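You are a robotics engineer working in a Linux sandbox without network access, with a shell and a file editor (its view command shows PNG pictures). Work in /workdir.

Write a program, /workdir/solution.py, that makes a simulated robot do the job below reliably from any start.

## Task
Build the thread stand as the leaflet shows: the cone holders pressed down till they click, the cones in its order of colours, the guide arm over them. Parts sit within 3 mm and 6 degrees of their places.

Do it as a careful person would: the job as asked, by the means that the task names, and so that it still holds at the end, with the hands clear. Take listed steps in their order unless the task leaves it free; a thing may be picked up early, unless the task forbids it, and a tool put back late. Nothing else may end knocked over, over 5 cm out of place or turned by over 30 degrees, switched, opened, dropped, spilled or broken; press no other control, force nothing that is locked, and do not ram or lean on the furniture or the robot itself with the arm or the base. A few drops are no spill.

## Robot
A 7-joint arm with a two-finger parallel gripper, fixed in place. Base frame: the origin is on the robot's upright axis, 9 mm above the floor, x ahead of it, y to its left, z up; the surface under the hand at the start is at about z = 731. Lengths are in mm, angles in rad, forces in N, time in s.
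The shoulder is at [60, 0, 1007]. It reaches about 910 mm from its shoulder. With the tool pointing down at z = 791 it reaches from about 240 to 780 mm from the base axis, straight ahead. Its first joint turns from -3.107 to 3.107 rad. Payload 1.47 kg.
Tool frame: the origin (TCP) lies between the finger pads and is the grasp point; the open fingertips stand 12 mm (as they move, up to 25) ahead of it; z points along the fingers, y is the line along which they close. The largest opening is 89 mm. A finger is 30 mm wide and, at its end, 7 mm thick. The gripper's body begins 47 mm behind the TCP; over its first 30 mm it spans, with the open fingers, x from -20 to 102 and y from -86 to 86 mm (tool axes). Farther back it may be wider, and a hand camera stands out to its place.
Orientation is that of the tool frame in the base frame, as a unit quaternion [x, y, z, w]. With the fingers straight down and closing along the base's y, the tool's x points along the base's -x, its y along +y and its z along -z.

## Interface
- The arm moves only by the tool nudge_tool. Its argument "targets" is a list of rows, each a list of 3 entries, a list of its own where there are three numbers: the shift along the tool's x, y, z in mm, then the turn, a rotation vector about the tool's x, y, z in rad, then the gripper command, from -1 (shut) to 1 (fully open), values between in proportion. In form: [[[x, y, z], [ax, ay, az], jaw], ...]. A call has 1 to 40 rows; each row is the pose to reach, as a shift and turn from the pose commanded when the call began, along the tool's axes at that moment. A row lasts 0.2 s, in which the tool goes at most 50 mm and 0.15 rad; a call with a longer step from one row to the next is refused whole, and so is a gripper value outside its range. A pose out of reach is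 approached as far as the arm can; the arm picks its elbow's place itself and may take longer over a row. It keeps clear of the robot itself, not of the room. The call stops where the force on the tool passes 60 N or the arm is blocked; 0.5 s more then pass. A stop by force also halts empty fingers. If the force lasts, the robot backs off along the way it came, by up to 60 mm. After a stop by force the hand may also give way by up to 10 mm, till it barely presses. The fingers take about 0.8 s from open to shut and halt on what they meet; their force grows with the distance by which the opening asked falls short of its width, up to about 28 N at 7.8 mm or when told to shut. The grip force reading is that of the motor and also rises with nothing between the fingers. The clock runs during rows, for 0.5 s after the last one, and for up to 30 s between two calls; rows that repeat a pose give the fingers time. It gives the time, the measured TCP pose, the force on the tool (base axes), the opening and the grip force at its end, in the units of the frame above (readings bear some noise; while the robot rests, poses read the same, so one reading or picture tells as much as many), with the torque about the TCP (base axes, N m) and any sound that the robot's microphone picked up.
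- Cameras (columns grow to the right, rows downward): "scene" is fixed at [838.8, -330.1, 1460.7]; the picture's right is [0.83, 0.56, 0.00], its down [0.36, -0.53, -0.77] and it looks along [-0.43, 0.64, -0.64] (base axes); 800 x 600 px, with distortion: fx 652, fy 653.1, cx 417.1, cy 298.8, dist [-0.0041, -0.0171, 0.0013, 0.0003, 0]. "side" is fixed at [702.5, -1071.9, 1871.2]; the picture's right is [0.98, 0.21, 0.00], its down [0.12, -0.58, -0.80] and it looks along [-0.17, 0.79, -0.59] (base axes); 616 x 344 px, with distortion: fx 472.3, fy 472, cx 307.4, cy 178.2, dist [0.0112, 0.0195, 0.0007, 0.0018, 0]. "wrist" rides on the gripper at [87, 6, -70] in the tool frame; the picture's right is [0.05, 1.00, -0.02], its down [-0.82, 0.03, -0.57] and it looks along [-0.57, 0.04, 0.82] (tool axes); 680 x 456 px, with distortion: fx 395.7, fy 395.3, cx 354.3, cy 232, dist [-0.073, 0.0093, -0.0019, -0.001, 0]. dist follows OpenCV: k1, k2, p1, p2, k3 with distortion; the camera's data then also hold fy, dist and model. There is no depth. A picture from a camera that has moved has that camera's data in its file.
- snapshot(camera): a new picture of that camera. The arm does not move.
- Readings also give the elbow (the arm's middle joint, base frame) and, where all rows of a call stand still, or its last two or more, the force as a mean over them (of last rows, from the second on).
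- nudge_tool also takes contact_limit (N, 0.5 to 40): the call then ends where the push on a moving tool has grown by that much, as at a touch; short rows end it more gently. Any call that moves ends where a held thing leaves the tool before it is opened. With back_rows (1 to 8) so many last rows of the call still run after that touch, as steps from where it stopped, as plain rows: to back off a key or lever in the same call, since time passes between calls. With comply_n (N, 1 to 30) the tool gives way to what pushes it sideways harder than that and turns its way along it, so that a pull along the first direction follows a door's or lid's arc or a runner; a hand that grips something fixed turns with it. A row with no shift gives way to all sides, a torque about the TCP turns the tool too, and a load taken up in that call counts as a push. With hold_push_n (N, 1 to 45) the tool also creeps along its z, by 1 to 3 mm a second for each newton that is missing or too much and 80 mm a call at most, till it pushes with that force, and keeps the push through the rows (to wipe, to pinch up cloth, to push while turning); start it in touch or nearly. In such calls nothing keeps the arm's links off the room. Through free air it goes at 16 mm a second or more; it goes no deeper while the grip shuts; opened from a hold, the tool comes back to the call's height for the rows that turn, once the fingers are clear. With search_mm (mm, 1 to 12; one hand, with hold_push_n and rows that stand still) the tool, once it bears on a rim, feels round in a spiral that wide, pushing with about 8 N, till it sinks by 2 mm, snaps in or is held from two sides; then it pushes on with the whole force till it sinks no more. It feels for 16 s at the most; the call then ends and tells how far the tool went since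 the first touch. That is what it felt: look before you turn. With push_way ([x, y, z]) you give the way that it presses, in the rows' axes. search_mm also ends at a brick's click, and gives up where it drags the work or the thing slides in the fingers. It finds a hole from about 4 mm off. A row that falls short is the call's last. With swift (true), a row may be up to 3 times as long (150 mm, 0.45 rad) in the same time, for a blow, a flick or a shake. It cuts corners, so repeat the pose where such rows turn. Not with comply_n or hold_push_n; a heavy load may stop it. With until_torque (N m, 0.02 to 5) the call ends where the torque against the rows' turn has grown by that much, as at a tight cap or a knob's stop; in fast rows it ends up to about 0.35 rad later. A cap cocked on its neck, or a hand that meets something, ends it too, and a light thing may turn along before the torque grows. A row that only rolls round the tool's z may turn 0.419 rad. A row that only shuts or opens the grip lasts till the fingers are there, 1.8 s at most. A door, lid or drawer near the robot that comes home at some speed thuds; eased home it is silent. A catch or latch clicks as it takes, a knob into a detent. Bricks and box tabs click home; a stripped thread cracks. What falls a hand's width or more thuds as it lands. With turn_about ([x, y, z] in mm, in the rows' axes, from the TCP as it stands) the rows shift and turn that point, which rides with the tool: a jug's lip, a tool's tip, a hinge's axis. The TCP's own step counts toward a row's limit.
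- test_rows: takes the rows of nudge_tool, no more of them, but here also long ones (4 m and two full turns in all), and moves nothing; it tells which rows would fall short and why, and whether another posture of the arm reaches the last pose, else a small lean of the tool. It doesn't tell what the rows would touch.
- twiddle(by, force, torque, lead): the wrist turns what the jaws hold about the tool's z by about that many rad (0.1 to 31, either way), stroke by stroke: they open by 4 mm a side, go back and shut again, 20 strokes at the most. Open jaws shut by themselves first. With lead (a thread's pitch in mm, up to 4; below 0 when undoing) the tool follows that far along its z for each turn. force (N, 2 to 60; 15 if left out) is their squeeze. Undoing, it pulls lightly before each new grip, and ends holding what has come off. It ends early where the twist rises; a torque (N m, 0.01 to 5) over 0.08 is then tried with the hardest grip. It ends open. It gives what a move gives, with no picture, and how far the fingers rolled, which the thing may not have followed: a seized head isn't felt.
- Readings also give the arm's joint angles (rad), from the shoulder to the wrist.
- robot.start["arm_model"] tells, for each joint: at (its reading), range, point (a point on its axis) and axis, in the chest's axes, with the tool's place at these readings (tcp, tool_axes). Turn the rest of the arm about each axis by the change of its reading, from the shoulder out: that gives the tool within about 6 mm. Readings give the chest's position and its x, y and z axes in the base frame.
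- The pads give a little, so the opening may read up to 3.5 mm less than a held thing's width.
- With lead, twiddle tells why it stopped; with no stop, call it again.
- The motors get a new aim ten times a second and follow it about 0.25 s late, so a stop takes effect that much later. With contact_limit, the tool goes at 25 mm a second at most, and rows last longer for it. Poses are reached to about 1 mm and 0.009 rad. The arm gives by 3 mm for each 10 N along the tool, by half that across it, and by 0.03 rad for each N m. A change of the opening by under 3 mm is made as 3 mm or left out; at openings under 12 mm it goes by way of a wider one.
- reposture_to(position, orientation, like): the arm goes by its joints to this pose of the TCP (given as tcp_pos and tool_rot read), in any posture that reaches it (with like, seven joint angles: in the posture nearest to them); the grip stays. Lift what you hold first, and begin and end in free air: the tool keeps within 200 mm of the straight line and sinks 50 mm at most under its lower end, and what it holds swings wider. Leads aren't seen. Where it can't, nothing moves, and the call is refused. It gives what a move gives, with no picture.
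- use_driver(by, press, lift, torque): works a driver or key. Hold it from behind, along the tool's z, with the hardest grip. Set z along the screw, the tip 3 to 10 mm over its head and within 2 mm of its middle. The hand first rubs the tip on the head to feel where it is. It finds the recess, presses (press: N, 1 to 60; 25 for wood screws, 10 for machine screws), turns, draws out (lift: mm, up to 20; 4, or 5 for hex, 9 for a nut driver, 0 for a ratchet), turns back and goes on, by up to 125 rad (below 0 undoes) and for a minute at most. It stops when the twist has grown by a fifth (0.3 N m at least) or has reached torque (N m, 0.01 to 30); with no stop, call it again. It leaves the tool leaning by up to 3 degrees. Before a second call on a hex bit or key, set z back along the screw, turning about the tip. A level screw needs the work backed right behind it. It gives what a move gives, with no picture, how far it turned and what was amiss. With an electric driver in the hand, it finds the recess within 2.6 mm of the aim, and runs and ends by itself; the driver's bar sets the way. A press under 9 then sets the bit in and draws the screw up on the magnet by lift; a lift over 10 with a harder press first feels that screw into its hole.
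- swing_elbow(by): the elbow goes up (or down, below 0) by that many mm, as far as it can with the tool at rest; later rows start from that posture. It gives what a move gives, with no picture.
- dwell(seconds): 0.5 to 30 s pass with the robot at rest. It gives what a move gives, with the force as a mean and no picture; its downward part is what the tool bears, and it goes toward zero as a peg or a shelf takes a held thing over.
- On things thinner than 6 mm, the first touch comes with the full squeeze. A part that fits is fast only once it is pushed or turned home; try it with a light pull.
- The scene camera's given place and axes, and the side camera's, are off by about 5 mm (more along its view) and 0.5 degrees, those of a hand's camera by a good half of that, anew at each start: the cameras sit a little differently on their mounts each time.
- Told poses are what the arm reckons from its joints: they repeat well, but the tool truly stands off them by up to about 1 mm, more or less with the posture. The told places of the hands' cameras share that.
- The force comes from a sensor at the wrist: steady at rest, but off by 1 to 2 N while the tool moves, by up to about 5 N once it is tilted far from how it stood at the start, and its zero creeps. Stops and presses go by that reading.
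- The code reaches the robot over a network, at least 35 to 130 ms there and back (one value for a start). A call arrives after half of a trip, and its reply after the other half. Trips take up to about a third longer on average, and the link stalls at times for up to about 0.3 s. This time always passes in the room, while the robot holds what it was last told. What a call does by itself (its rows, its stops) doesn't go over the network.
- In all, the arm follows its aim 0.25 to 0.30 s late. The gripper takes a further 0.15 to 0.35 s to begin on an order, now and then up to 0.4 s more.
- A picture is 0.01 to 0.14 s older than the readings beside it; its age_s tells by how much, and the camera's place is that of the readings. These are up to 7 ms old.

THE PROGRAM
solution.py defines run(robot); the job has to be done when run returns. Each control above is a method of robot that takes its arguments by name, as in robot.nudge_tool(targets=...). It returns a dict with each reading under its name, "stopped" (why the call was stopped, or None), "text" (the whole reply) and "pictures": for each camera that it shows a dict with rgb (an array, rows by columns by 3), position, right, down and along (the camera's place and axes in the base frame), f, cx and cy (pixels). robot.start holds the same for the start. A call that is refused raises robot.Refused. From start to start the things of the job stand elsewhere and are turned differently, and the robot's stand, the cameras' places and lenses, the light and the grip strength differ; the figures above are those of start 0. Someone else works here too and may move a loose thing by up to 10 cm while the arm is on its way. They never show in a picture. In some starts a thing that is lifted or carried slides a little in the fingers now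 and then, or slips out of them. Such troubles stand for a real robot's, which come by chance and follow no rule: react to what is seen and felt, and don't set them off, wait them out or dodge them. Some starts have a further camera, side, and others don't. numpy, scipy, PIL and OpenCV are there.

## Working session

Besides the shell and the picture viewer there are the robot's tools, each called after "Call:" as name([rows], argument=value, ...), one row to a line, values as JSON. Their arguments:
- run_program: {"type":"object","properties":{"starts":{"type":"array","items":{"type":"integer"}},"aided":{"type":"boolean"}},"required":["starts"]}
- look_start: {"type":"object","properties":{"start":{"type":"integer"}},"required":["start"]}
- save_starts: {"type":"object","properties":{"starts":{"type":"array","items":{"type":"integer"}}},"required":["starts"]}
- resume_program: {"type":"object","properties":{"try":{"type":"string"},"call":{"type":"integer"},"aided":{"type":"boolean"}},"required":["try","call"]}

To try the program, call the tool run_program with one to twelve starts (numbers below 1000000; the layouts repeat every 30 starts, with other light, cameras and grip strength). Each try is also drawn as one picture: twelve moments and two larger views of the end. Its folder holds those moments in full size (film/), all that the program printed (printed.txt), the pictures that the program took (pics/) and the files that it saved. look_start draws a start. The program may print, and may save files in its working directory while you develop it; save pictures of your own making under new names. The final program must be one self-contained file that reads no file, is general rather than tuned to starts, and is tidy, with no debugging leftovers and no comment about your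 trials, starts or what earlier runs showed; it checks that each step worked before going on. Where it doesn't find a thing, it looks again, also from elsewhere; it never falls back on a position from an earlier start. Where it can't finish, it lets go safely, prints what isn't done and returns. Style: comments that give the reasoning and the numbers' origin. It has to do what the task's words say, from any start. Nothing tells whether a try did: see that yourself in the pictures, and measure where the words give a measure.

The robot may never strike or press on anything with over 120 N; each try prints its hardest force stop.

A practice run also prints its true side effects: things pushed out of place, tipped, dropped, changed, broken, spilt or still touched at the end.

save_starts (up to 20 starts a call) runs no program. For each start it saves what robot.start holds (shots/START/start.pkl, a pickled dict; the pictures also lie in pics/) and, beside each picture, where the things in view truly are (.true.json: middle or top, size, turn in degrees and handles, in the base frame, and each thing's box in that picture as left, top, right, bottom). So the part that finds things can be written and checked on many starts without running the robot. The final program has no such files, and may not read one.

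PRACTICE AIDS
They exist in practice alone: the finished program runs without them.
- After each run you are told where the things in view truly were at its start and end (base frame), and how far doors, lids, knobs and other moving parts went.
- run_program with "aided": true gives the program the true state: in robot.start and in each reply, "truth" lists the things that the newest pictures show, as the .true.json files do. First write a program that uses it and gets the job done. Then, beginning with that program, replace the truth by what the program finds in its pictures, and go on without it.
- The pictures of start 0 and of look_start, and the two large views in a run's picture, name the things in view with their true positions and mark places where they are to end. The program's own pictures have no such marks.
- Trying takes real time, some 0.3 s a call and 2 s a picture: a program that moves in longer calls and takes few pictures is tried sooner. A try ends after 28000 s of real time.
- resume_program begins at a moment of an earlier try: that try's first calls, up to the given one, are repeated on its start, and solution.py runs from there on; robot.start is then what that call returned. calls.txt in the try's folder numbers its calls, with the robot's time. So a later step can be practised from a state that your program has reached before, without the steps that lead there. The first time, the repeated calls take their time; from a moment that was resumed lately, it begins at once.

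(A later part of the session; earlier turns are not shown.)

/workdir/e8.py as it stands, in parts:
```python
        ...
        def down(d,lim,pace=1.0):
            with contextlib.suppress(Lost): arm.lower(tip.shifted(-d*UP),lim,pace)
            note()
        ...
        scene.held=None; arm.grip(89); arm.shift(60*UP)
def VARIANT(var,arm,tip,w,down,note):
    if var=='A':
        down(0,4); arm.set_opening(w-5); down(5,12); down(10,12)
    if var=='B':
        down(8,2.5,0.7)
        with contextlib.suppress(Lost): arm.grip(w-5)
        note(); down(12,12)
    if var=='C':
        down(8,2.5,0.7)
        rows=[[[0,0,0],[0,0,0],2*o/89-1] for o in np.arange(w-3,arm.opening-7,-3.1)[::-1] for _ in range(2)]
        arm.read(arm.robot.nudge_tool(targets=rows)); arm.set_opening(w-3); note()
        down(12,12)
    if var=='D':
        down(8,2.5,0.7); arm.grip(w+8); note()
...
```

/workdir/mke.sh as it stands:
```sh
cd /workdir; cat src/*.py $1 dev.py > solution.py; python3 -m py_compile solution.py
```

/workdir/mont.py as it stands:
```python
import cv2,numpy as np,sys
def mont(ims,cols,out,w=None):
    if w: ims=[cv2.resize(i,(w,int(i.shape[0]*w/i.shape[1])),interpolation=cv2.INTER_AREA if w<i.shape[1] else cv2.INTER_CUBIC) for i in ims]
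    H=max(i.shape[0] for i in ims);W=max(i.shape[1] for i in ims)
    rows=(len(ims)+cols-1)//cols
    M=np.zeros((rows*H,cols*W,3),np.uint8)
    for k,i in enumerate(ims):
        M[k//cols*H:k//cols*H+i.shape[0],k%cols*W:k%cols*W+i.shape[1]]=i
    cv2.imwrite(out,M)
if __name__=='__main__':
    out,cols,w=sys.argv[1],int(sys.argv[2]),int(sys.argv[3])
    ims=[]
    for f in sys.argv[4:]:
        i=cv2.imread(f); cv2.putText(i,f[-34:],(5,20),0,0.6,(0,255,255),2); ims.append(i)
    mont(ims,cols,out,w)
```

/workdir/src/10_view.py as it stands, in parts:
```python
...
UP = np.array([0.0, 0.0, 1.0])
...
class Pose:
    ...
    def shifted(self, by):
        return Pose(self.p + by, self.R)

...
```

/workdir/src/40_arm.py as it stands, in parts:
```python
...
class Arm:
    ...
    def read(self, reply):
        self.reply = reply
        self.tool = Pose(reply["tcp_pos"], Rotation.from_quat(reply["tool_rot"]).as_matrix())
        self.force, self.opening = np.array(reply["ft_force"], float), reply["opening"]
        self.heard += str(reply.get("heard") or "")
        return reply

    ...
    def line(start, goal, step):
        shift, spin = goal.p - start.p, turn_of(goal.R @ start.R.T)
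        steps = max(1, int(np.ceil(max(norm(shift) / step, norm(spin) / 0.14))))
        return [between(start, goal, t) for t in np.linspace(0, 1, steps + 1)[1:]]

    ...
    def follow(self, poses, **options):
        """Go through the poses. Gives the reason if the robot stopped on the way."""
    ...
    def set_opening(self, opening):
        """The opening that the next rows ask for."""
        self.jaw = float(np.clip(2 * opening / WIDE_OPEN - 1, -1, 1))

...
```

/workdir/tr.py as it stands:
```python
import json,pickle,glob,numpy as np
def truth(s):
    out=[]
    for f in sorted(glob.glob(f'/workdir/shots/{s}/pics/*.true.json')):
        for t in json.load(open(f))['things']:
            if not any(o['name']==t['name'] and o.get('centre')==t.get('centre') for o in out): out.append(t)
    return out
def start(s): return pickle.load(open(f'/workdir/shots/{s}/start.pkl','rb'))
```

```bash
cd /workdir; python3 - <<'E'
s=open('e8.py').read()
s=s[:s.index('def VARIANT')]+'''def VARIANT(var,arm,tip,w,down,note):
    if var=='A':
        down(0,4); arm.set_opening(w-5); down(5,12); down(10,12)
    else:
        down(-1.2,4); arm.set_opening(w-{'E':8,'G':12}[var])
        with contextlib.suppress(Lost): arm.follow([arm.aim]*2+arm.line(arm.aim,tip.shifted(-5*UP),2.1),contact_limit=5)
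        note()
        if arm.tool.p[2]>tip.p[2]-2: down(5,5,2)
        arm.set_opening(w-4); down(10,12)
NTRIAL=60; VARS='AEG'; OFF=1.5
'''
open('e11.py','w').write(s)
E
sh mke.sh e11.py; python3 off.py 039_start154 "[19,20,21,22]" 2 600
```

```text
(no output)
```

View /workdir/v/a.png

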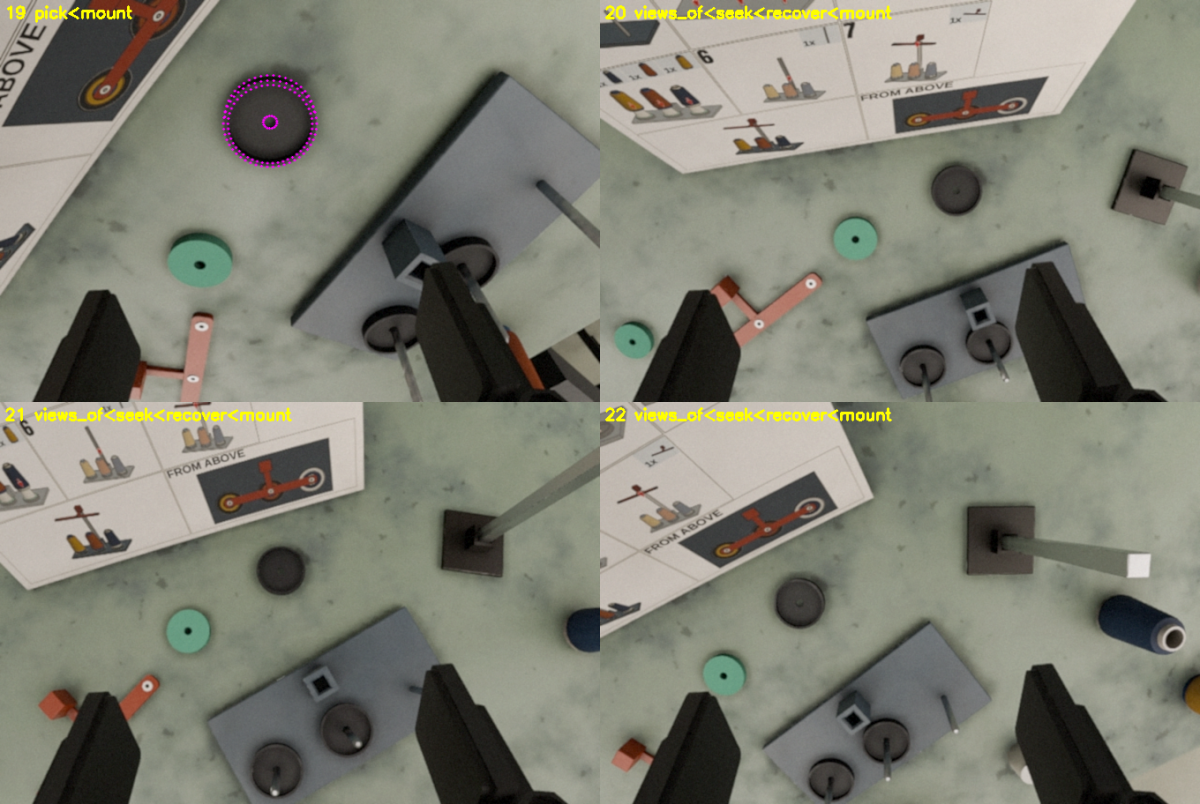

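Call:
run_program(starts=[149,10,20,3,151,153], aided=true)

```text
start 149: the program ran to its end; ended at 4964 s after 1350 calls; force stops 1, the hardest at 60 N; side effects: ts pad2 on the floor; picture: runs/040_start149/film.png
truly, at the start (base frame, mm): spool dish middle [202.0, 397.0, 741.0], turned -70.0 degrees; spool cushion middle [245.0, 532.0, 740.0], turned 109.0 degrees; gold topstitch cone middle [795.0, 294.0, 790.0], turned 61.0 degrees; spool dish middle [370.0, 218.0, 741.0], turned -114.0 degrees; spool cushion middle [85.0, 479.0, 740.0], turned -155.0 degrees; rust topstitch cone middle [544.0, 112.0, 790.0], turned -3.0 degrees; spool dish middle [150.0, 605.0, 741.0], turned 126.0 degrees; spool cushion middle [-19.0, 567.0, 740.0], turned -19.0 degrees; navy topstitch cone middle [457.0, 110.0, 790.0], turned -113.0 degrees; square mast middle [670.0, 358.0, 871.0], turned -39.0 degrees; thread guide arm middle [193.0, 707.0, 751.0], turned -49.0 degrees; cone holder middle [316.0, 310.0, 757.0], turned 30.0 degrees; cone holder middle [542.0, 210.0, 757.0], turned 155.0 degrees; cone holder middle [781.0, 126.0, 757.0], turned 151.0 degrees; thread stand base middle [419.0, 377.0, 783.0], turned -48.0 degrees
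truly, at the end (base frame, mm): spool dish middle [202.0, 397.0, 741.0], turned -70.0 degrees; spool cushion middle [402.0, 362.0, 802.0], turned 13.0 degrees; gold topstitch cone middle [795.0, 294.0, 790.0], turned 61.0 degrees; spool dish middle [370.0, 218.0, 741.0], turned -114.0 degrees; spool cushion middle [405.0, 372.0, 832.0], turned -48.0 degrees; rust topstitch cone middle [544.0, 112.0, 790.0], turned -3.0 degrees; spool dish middle [150.0, 605.0, 741.0], turned 126.0 degrees; spool cushion middle [536.0, -403.0, 22.0], turned 34.0 degrees; navy topstitch cone middle [457.0, 110.0, 790.0], turned -113.0 degrees; square mast middle [670.0, 358.0, 871.0], turned -39.0 degrees; thread guide arm middle [193.0, 707.0, 751.0], turned -49.0 degrees; cone holder middle [316.0, 310.0, 757.0], turned 30.0 degrees; cone holder middle [402.0, 361.0, 775.0], turned 30.0 degrees; cone holder middle [781.0, 126.0, 757.0], turned 151.0 degrees; thread stand base middle [419.0, 376.0, 783.0], turned -48.0 degrees; thread stand leaflet middle [493.0, 694.0, 868.0], turned -35.0 degrees

start 10: the program ran to its end; ended at 3485 s after 1635 calls; force stops 0; side effects: ts pad0 is still touched; picture: runs/040_start10/film.png
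truly, at the start (base frame, mm): spool dish middle [432.0, 614.0, 736.0], turned -154.0 degrees; spool cushion middle [283.0, 361.0, 735.0], turned -16.0 degrees; gold topstitch cone middle [174.0, 427.0, 786.0], turned 74.0 degrees; spool dish middle [16.0, 694.0, 736.0], turned 41.0 degrees; spool cushion middle [556.0, 522.0, 735.0], turned -21.0 degrees; rust topstitch cone middle [680.0, 125.0, 786.0], turned -160.0 degrees; spool dish middle [138.0, 539.0, 736.0], turned 169.0 degrees; spool cushion middle [-49.0, 613.0, 735.0], turned -121.0 degrees; navy topstitch cone middle [440.0, 203.0, 786.0], turned 72.0 degrees; square mast middle [699.0, 447.0, 867.0], turned 121.0 degrees; thread guide arm middle [161.0, 755.0, 746.0], turned 23.0 degrees; cone holder middle [525.0, 95.0, 752.0], turned 173.0 degrees; cone holder middle [532.0, 225.0, 752.0], turned 162.0 degrees; cone holder middle [367.0, 318.0, 752.0], turned 168.0 degrees; thread stand base middle [392.0, 462.0, 779.0], turned -34.0 degrees
truly, at the end (base frame, mm): spool dish middle [432.0, 614.0, 736.0], turned -154.0 degrees; spool cushion middle [361.0, 421.0, 809.0], turned 129.0 degrees; gold topstitch cone middle [174.0, 427.0, 786.0], turned 74.0 degrees; spool dish middle [16.0, 694.0, 736.0], turned 41.0 degrees; spool cushion middle [361.0, 421.0, 793.0], turned -146.0 degrees; rust topstitch cone middle [680.0, 125.0, 786.0], turned -160.0 degrees; spool dish middle [138.0, 539.0, 736.0], turned 169.0 degrees; spool cushion middle [390.0, 383.0, 750.0], turned 11.0 degrees; navy topstitch cone middle [440.0, 203.0, 786.0], turned 72.0 degrees; square mast middle [699.0, 447.0, 867.0], turned 121.0 degrees; thread guide arm middle [161.0, 755.0, 746.0], turned 23.0 degrees;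 cone holder middle [362.0, 420.0, 766.0], turned 120.0 degrees; cone holder middle [532.0, 225.0, 752.0], turned 162.0 degrees; cone holder middle [367.0, 318.0, 752.0], turned 168.0 degrees; thread stand base middle [375.0, 439.0, 779.0], turned -36.0 degrees; mast rest middle [680.0, 462.0, 749.0], turned -67.0 degrees

start 20: the program ran to its end; ended at 6454 s after 1829 calls; force stops 0; side effects: none; picture: runs/040_start20/film.png
truly, at the start (base frame, mm): spool dish middle [315.0, 315.0, 755.0], turned 149.0 degrees; spool cushion middle [70.0, 669.0, 754.0], turned 19.0 degrees; gold topstitch cone middle [413.0, 283.0, 801.0], turned 15.0 degrees; spool dish middle [299.0, 586.0, 755.0], turned 46.0 degrees; spool cushion middle [462.0, 525.0, 754.0], turned 179.0 degrees; rust topstitch cone middle [891.0, 180.0, 801.0], turned -98.0 degrees; spool dish middle [243.0, 437.0, 755.0], turned -95.0 degrees; spool cushion middle [218.0, 523.0, 754.0], turned -133.0 degrees; navy topstitch cone middle [539.0, 81.0, 801.0], turned 30.0 degrees; square mast middle [632.0, 243.0, 875.0], turned 125.0 degrees; thread guide arm middle [182.0, 706.0, 764.0], turned 133.0 degrees; cone holder middle [778.0, 227.0, 770.0], turned 3.0 degrees; cone holder middle [596.0, 23.0, 770.0], turned -65.0 degrees; cone holder middle [510.0, 190.0, 770.0], turned 140.0 degrees; thread stand base middle [468.0, 376.0, 794.0], turned -26.0 degrees; mast rest middle [632.0, 243.0, 767.0], turned -55.0 degrees
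truly, at the end (base frame, mm): spool dish middle [315.0, 315.0, 755.0], turned 149.0 degrees; spool cushion middle [457.0, 337.0, 824.0], turned -177.0 degrees; gold topstitch cone middle [413.0, 283.0, 801.0], turned 15.0 degrees; spool dish middle [299.0, 586.0, 755.0], turned 46.0 degrees; spool cushion middle [440.0, 378.0, 768.0], turned 20.0 degrees; rust topstitch cone middle [891.0, 180.0, 801.0], turned -98.0 degrees; spool dish middle [243.0, 437.0, 755.0], turned -95.0 degrees; spool cushion middle [456.0, 337.0, 815.0], turned -156.0 degrees; navy topstitch cone middle [539.0, 81.0, 801.0], turned 30.0 degrees; square mast middle [632.0, 243.0, 875.0], turned 125.0 degrees; thread guide arm middle [182.0, 706.0, 764.0], turned 133.0 degrees; cone holder middle [778.0, 227.0, 770.0], turned 3.0 degrees; cone holder middle [456.0, 337.0, 790.0], turned -96.0 degrees; cone holder middle [510.0, 190.0, 770.0], turned 140.0 degrees; thread stand base middle [465.0, 356.0, 794.0], turned -27.0 degrees; mast rest middle [632.0, 243.0, 767.0], turned -55.0 degrees

start 3: the program ran to its end; ended at 5709 s after 2520 calls; force stops 1, the hardest at 60 N; side effects: ts pad0 is still touched; picture: runs/040_start3/film.png
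truly, at the start (base frame, mm): spool dish middle [610.0, 30.0, 754.0], turned -49.0 degrees; spool cushion middle [595.0, 172.0, 754.0], turned -22.0 degrees; gold topstitch cone middle [607.0, -131.0, 806.0], turned 126.0 degrees; spool dish middle [524.0, 475.0, 754.0], turned 67.0 degrees; spool cushion middle [462.0, 212.0, 754.0], turned 31.0 degrees; rust topstitch cone middle [351.0, -291.0, 806.0], turned -179.0 degrees; spool dish middle [471.0, 352.0, 754.0], turned -66.0 degrees; spool cushion middle [343.0, 128.0, 754.0], turned -92.0 degrees; navy topstitch cone middle [324.0, -33.0, 806.0], turned 171.0 degrees; square mast middle [574.0, -237.0, 889.0], turned -170.0 degrees; thread guide arm middle [693.0, 413.0, 765.0], turned -114.0 degrees; cone holder middle [555.0, -357.0, 771.0], turned 170.0 degrees; cone holder middle [285.0, -146.0, 771.0], turned 119.0 degrees; cone holder middle [378.0, -227.0, 771.0], turned 91.0 degrees; thread stand base middle [472.0, 5.0, 798.0], turned -94.0 degrees; thread stand leaflet middle [813.0, 52.0, 881.0], turned -99.0 degrees
truly, at the end (base frame, mm): spool dish middle [611.0, 30.0, 754.0], turned -49.0 degrees; spool cushion middle [455.0, 10.0, 860.0], turned -154.0 degrees; gold topstitch cone middle [607.0, -131.0, 806.0], turned 126.0 degrees; spool dish middle [524.0, 475.0, 754.0], turned 67.0 degrees; spool cushion middle [454.0, 10.0, 813.0], turned 64.0 degrees; rust topstitch cone middle [351.0, -291.0, 806.0], turned -179.0 degrees; spool dish middle [471.0, 352.0, 754.0], turned -66.0 degrees; spool cushion middle [455.0, 11.0, 823.0], turned 23.0 degrees; navy topstitch cone middle [277.0, 4.0, 806.0], turned 165.0 degrees; square mast middle [574.0, -237.0, 889.0], turned -170.0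 degrees; thread guide arm middle [693.0, 413.0, 765.0], turned -114.0 degrees; cone holder middle [555.0, -357.0, 771.0], turned 170.0 degrees; cone holder middle [455.0, 10.0, 786.0], turned 75.0 degrees; cone holder middle [378.0, -227.0, 771.0], turned 91.0 degrees; thread stand base middle [478.0, 8.0, 798.0], turned -94.0 degrees; mast rest middle [574.0, -237.0, 768.0], turned -72.0 degrees

start 151: the program ran to its end; ended at 5313 s after 1320 calls; force stops 0; side effects: none; picture: runs/040_start151/film.png
truly, at the start (base frame, mm): spool dish middle [112.0, 655.0, 739.0], turned -89.0 degrees; spool cushion middle [193.0, 445.0, 739.0], turned -21.0 degrees; gold topstitch cone middle [750.0, 58.0, 786.0], turned 7.0 degrees; spool dish middle [177.0, 611.0, 739.0], turned 136.0 degrees; spool cushion middle [136.0, 524.0, 739.0], turned 107.0 degrees; rust topstitch cone middle [324.0, 176.0, 786.0], turned 49.0 degrees; spool dish middle [4.0, 556.0, 739.0], turned 76.0 degrees; spool cushion middle [259.0, 262.0, 739.0], turned 126.0 degrees; navy topstitch cone middle [480.0, 136.0, 786.0], turned 173.0 degrees; square mast middle [670.0, 251.0, 864.0], turned -171.0 degrees; thread guide arm middle [275.0, 614.0, 749.0], turned -71.0 degrees; cone holder middle [560.0, 60.0, 754.0], turned 174.0 degrees; cone holder middle [473.0, 21.0, 754.0], turned -137.0 degrees; cone holder middle [365.0, 123.0, 754.0], turned -81.0 degrees; thread stand base middle [410.0, 358.0, 780.0], turned -48.0 degrees
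truly, at the end (base frame, mm): spool dish middle [112.0, 655.0, 739.0], turned -89.0 degrees; spool cushion middle [393.0, 343.0, 803.0], turned 160.0 degrees; gold topstitch cone middle [750.0, 58.0, 786.0], turned 7.0 degrees; spool dish middle [177.0, 611.0, 739.0], turned 136.0 degrees; spool cushion middle [436.0, 337.0, 752.0], turned 52.0 degrees; rust topstitch cone middle [324.0, 176.0, 786.0], turned 49.0 degrees; spool dish middle [4.0, 556.0, 739.0], turned 76.0 degrees; spool cushion middle [259.0, 262.0, 739.0], turned 126.0 degrees; navy topstitch cone middle [480.0, 136.0, 786.0], turned 173.0 degrees; square mast middle [670.0, 251.0, 864.0], turned -171.0 degrees; thread guide arm middle [275.0, 614.0, 749.0], turned -71.0 degrees; cone holder middle [393.0, 343.0, 777.0], turned 116.0 degrees; cone holder middle [473.0, 21.0, 754.0], turned -137.0 degrees; cone holder middle [365.0, 123.0, 754.0], turned -81.0 degrees; thread stand base middle [409.0, 358.0, 780.0], turned -48.0 degrees

start 153: the program ran to its end; ended at 4630 s after 1738 calls; force stops 2, the hardest at 60 N; side effects: none; picture: runs/040_start153/film.png
truly, at the start (base frame, mm): spool dish middle [610.0, 30.0, 754.0], turned -49.0 degrees; spool cushion middle [595.0, 172.0, 754.0], turned -22.0 degrees; gold topstitch cone middle [607.0, -131.0, 806.0], turned 126.0 degrees; spool dish middle [524.0, 475.0, 754.0], turned 67.0 degrees; spool cushion middle [462.0, 212.0, 754.0], turned 31.0 degrees; rust topstitch cone middle [351.0, -291.0, 806.0], turned -179.0 degrees; spool dish middle [471.0, 352.0, 754.0], turned -66.0 degrees; spool cushion middle [343.0, 128.0, 754.0], turned -92.0 degrees; navy topstitch cone middle [324.0, -33.0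, 806.0], turned 171.0 degrees; square mast middle [574.0, -237.0, 889.0], turned -170.0 degrees; thread guide arm middle [693.0, 413.0, 765.0], turned -114.0 degrees; cone holder middle [555.0, -357.0, 771.0], turned 170.0 degrees; cone holder middle [285.0, -146.0, 771.0], turned 119.0 degrees; cone holder middle [378.0, -227.0, 771.0], turned 91.0 degrees
truly, at the end (base frame, mm): spool dish middle [610.0, 30.0, 754.0], turned -49.0 degrees; spool cushion middle [450.0, 7.0, 813.0], turned -87.0 degrees; gold topstitch cone middle [607.0, -131.0, 806.0], turned 126.0 degrees; spool dish middle [524.0, 475.0, 754.0], turned 67.0 degrees; spool cushion middle [449.0, 6.0, 834.0], turned -120.0 degrees; rust topstitch cone middle [351.0, -291.0, 806.0], turned -179.0 degrees; spool dish middle [471.0, 352.0, 754.0], turned -66.0 degrees; spool cushion middle [449.0, 6.0, 823.0], turned 162.0 degrees; navy topstitch cone middle [324.0, -33.0, 806.0], turned 171.0 degrees; square mast middle [574.0, -237.0, 889.0], turned -170.0 degrees; thread guide arm middle [693.0, 413.0, 765.0], turned -114.0 degrees; cone holder middle [458.0, -352.0, 766.0], turned 171.0 degrees; cone holder middle [449.0, 7.0, 786.0], turned 66.0 degrees; cone holder middle [378.0, -227.0, 771.0], turned 91.0 degrees; thread stand base middle [472.0, 5.0, 798.0], turned -94.0 degrees
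cone holder: it slipped out of the fingers
```

```bash
cd /workdir && ls && wc -l src/*.py && grep -h TRIAL runs/040_*/log.txt | awk '{print $2,$3}' | sort | uniq -c; grep -h TRIAL runs/040_*/log.txt | head -80
```

```text
__pycache__
dev.py
drop.py
e10.py
e11.py
e2.py
e3.py
e4.py
e5.py
e5b.py
e6.py
e6v.py
e7.py
e8.py
e9.py
e_tmp.py
ease.py
ed.py
heldstat.py
hts.py
lg.sh
mk.sh
mkd.sh
mke.sh
mkstate.py
mont.py
off.py
old
pics
rep.py
runs
shots
slips.py
solution.py
src
start0
state.py
t10.py
t11.py
t12.py
t13.py
t14.py
t15.py
t16.py
t17.py
t18.py
t19.py
t20.sh
t21.py
t22.py
t3.py
t30.py
t31.py
t32.py
t33.py
t34.py
t35.py
t36.py
t37.py
t38.py
t4.py
t5.py
t6.py
t7.py
t8.py
t9.py
tr.py
v
    31 src/00_head.py
   146 src/10_view.py
   190 src/20_shape.py
   100 src/25_fit.py
   194 src/30_parts.py
   258 src/40_arm.py
   371 src/50_bench.py
   247 src/60_scene.py
   276 src/70_plan.py
   546 src/80_job.py
  2359 total
      5 A 0
     72 A 1
      4 E 0
     72 E 1
      8 G 0
     66 G 1
TRIAL A 1 -0.4 0.7 76 0 0.2:29/24 -4.8:48/2 -10.0:48/1
TRIAL E 1 -0.3 0.0 76 0 1.6:30/24 -4.9:45/0 -9.7:49/0
TRIAL G 0 -0.2 0.9 96 90 0.8:30/26 -5.5:41/0 -10.9:49/0
TRIAL A 1 -0.4 -0.2 76 180 -0.2:30/24 -5.0:48/0 -10.6:48/0
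TRIAL E 1 -0.9 -0.5 75 180 0.5:29/25 -5.6:45/0 -10.7:49/0
TRIAL G 1 -0.5 -1.0 75 180 1.5:30/26 -5.4:41/0 -9.4:49/0
TRIAL A 0 0.2 -1.2 5 0 0.7:30/25 -5.0:48/0 -9.7:48/0
TRIAL E 1 -0.9 -1.1 75 1 1.5:30/24 -5.9:45/1 -9.9:49/0
TRIAL G 0 -1.0 -1.1 5 0 1.1:29/26 -5.7:42/0 -10.2:50/0
TRIAL A 1 -1.0 0.6 74 0 -0.1:30/25 -5.1:48/0 -9.8:48/0
TRIAL E 1 0.1 -1.1 74 0 0.9:29/25 -5.1:45/1 -10.0:49/0
TRIAL G 1 1.2 0.2 73 0 0.3:29/26 -1.2:44/5 -3.0:45/8 -7.8:50/0
TRIAL A 1 0.1 -0.3 73 0 -0.6:30/25 -4.0:49/1 -5.8:50/3
TRIAL E 1 -0.4 -0.1 72 0 0.7:30/25 -5.6:46/2 -8.0:50/1
TRIAL G 1 0.3 0.0 72 0 1.6:30/26 1.2:43/4 1.1:43/3 -9.7:50/0
TRIAL A 1 0.2 1.0 72 0 -0.4:29/25 -4.9:48/0 -9.7:48/0
TRIAL E 0 0.7 0.1 None 0 1.6:30/24 -3.4:46/2 -6.9:51/4
TRIAL G 1 -1.3 -1.0 70 1 1.5:30/24 -2.3:42/2 -7.2:49/1
TRIAL A 1 -0.0 -0.5 70 1 0.0:34/23 -5.0:48/0 -10.2:48/0
TRIAL E 1 -0.3 -0.4 70 0 1.7:30/24 -4.7:45/0 -9.8:49/0
TRIAL G 1 -0.7 0.2 70 0 1.3:30/24 -4.3:42/2 -9.9:50/0
TRIAL A 1 1.1 -1.3 69 1 0.3:30/23 -5.0:49/0 -9.8:49/0
TRIAL E 1 -0.0 0.6 69 1 1.2:30/23 -3.2:46/2 -9.4:49/1
TRIAL G 1 -0.7 1.1 68 0 1.3:30/25 -3.5:42/2 -9.6:49/1
TRIAL A 1 -0.5 -1.1 68 0 0.5:30/26 -5.1:48/0 -10.2:48/0
TRIAL E 1 0.8 0.5 68 0 0.2:30/25 -5.2:45/0 -11.2:49/0
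TRIAL G 1 -1.1 1.2 67 1 1.9:30/22 -4.9:42/0 -9.5:50/0
TRIAL A 1 -1.4 -0.1 67 10 1.4:30/28 -3.5:48/0 -7.1:48/1
TRIAL E 1 1.2 -0.3 64 1 1.2:30/25 -4.4:46/2 -10.5:49/1
TRIAL G 1 0.6 -1.1 64 0 1.5:30/23 -2.9:44/4 -9.3:49/0
TRIAL A 1 -1.5 -1.1 64 0 0.1:30/24 -3.9:49/3 -10.5:48/2
TRIAL E 1 0.7 -0.9 64 1 0.7:30/24 -2.6:46/2 -6.1:50/0
TRIAL G 1 0.7 0.2 63 1 1.3:30/25 0.7:43/4 0.2:43/5 -8.9:49/0
TRIAL A 1 -0.7 1.1 63 1 0.0:30/24 -5.0:48/1 -11.0:48/1
TRIAL E 1 0.2 1.4 63 0 0.5:29/25 -5.2:45/0 -10.7:49/0
TRIAL G 1 -1.4 0.2 63 0 0.5:30/24 -4.1:42/2 -10.0:49/0
TRIAL A 1 -0.8 0.6 73 0 -0.1:30/26 -4.5:48/0 -7.1:48/1
TRIAL E 1 -1.3 -0.0 73 0 1.2:30/25 -4.2:46/2 -10.1:49/1
TRIAL G 1 1.0 -0.6 73 0 0.6:29/25 -5.2:42/2 -7.8:50/1
TRIAL A 1 1.0 0.1 73 0 -0.0:29/24 -3.6:49/2 -4.5:50/3
TRIAL E 1 1.4 0.9 73 0 2.3:29/26 -2.5:46/2 -9.5:49/0
TRIAL G 1 -1.3 1.2 73 0 1.4:30/24 -1.8:42/3 -2.3:42/4 -10.2:49/0
TRIAL A 1 -1.0 0.1 73 0 0.3:30/25 -4.7:48/1 -5.6:50/4
TRIAL E 1 0.6 1.4 73 0 0.4:30/25 -4.5:46/1 -10.8:50/1
TRIAL G 1 -0.8 0.5 73 0 0.7:30/25 -2.5:42/2 -9.2:49/2
TRIAL A 1 -0.9 -0.7 73 0 0.5:30/26 -5.0:49/2 -10.2:49/1
TRIAL E 1 -0.2 -0.6 73 0 0.8:30/24 -0.6:46/2 -1.2:46/2 -9.9:50/1
TRIAL G 1 -1.2 0.1 73 0 1.1:30/24 -0.4:40/2 -0.4:40/2 -7.6:49/1
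TRIAL A 1 -1.2 -1.0 73 0 -0.4:29/24 -5.5:49/3 -6.2:50/6
TRIAL E 1 1.2 -1.1 73 0 0.5:30/25 -4.9:46/2 -11.1:49/0
TRIAL G 1 0.0 -0.8 73 0 1.2:30/25 -2.0:43/4 -1.9:43/3 -7.6:50/1
TRIAL A 1 -1.0 -1.2 73 0 -0.2:30/25 -4.9:48/1 -5.7:50/5
TRIAL E 1 0.1 -0.4 73 0 1.7:30/25 -4.3:45/0 -7.1:49/1
TRIAL G 1 0.5 -0.2 73 0 1.5:30/24 -0.8:43/5 -1.2:43/5 -6.6:49/0
TRIAL A 1 0.9 1.3 73 0 -0.1:30/24 -4.5:47/14 -5.5:48/0
TRIAL E 1 0.8 -0.6 73 0 0.8:30/24 -4.6:45/1 -7.1:50/2
TRIAL G 1 -0.2 0.5 73 0 2.2:30/25 -4.0:42/2 -9.3:50/1
TRIAL A 1 0.2 -0.7 73 0 0.1:29/25 -3.5:49/1 -8.7:49/2
TRIAL E 1 0.1 -0.9 63 0 1.3:33/25 2.4:46/2 -5.0:46/0 -10.5:50/0
TRIAL G 1 -0.9 -0.0 73 180 0.5:30/24 -4.6:41/2 -10.8:49/0
TRIAL A 1 0.8 0.3 74 1 0.5:28/24 -5.4:46/0 -10.0:46/0
TRIAL E 1 -1.2 0.4 73 0 0.7:28/24 -5.6:44/0 -10.3:48/0
TRIAL G 0 -0.2 -1.2 94 90 2.0:28/25 -5.1:41/0 -9.2:49/0
TRIAL A 1 0.5 -0.9 73 0 -0.3:27/25 -5.3:48/0 -10.3:48/0
TRIAL E 0 1.5 -0.9 39 90 1.9:27/25 2.6:43/2 -5.0:44/0 -9.6:48/0
TRIAL G 1 0.6 -0.8 73 0 1.2:28/24 -5.2:41/2 -9.8:48/0
TRIAL A 1 1.4 -0.5 72 0 0.2:28/26 -4.8:47/0 -9.3:47/0
TRIAL E 1 0.5 -0.2 72 0 1.3:28/25 -1.5:45/2 -1.8:45/2 -9.3:48/1
TRIAL G 1 -0.7 -0.1 71 0 1.4:28/25 -1.8:43/5 -2.4:43/4 -7.2:48/1
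TRIAL A 1 0.3 -0.2 69 0 -1.2:28/26 -5.1:48/0 -8.4:48/0
TRIAL E 1 0.9 -0.9 69 1 1.0:29/23 -4.8:44/0 -9.3:49/0
TRIAL G 1 -0.0 0.2 69 0 1.2:29/23 -0.7:42/4 -2.0:42/5 -9.1:49/0
TRIAL A 1 -0.9 -1.0 69 0 -0.1:28/25 -4.4:48/1 -6.0:49/5
TRIAL E 1 -0.7 -1.5 69 0 1.2:28/24 -5.2:45/0 -10.0:49/0
TRIAL G 1 1.3 0.6 69 0 0.5:27/25 -5.3:42/2 -10.5:48/0
TRIAL A 1 -0.3 1.0 69 0 0.1:27/25 -5.2:48/0 -9.9:48/0
TRIAL E 1 0.4 -1.5 67 0 2.3:27/25 -4.5:44/0 -8.8:48/0
TRIAL G 1 1.4 0.6 65 1 1.8:27/25 -4.8:40/0 -9.3:48/0
TRIAL A 1 0.3 -0.5 65 0 -0.2:27/26 -4.9:48/0 -9.4:48/0
TRIAL E 1 -1.4 -1.5 65 0 0.9:27/26 -5.0:44/0 -10.3:48/0
```

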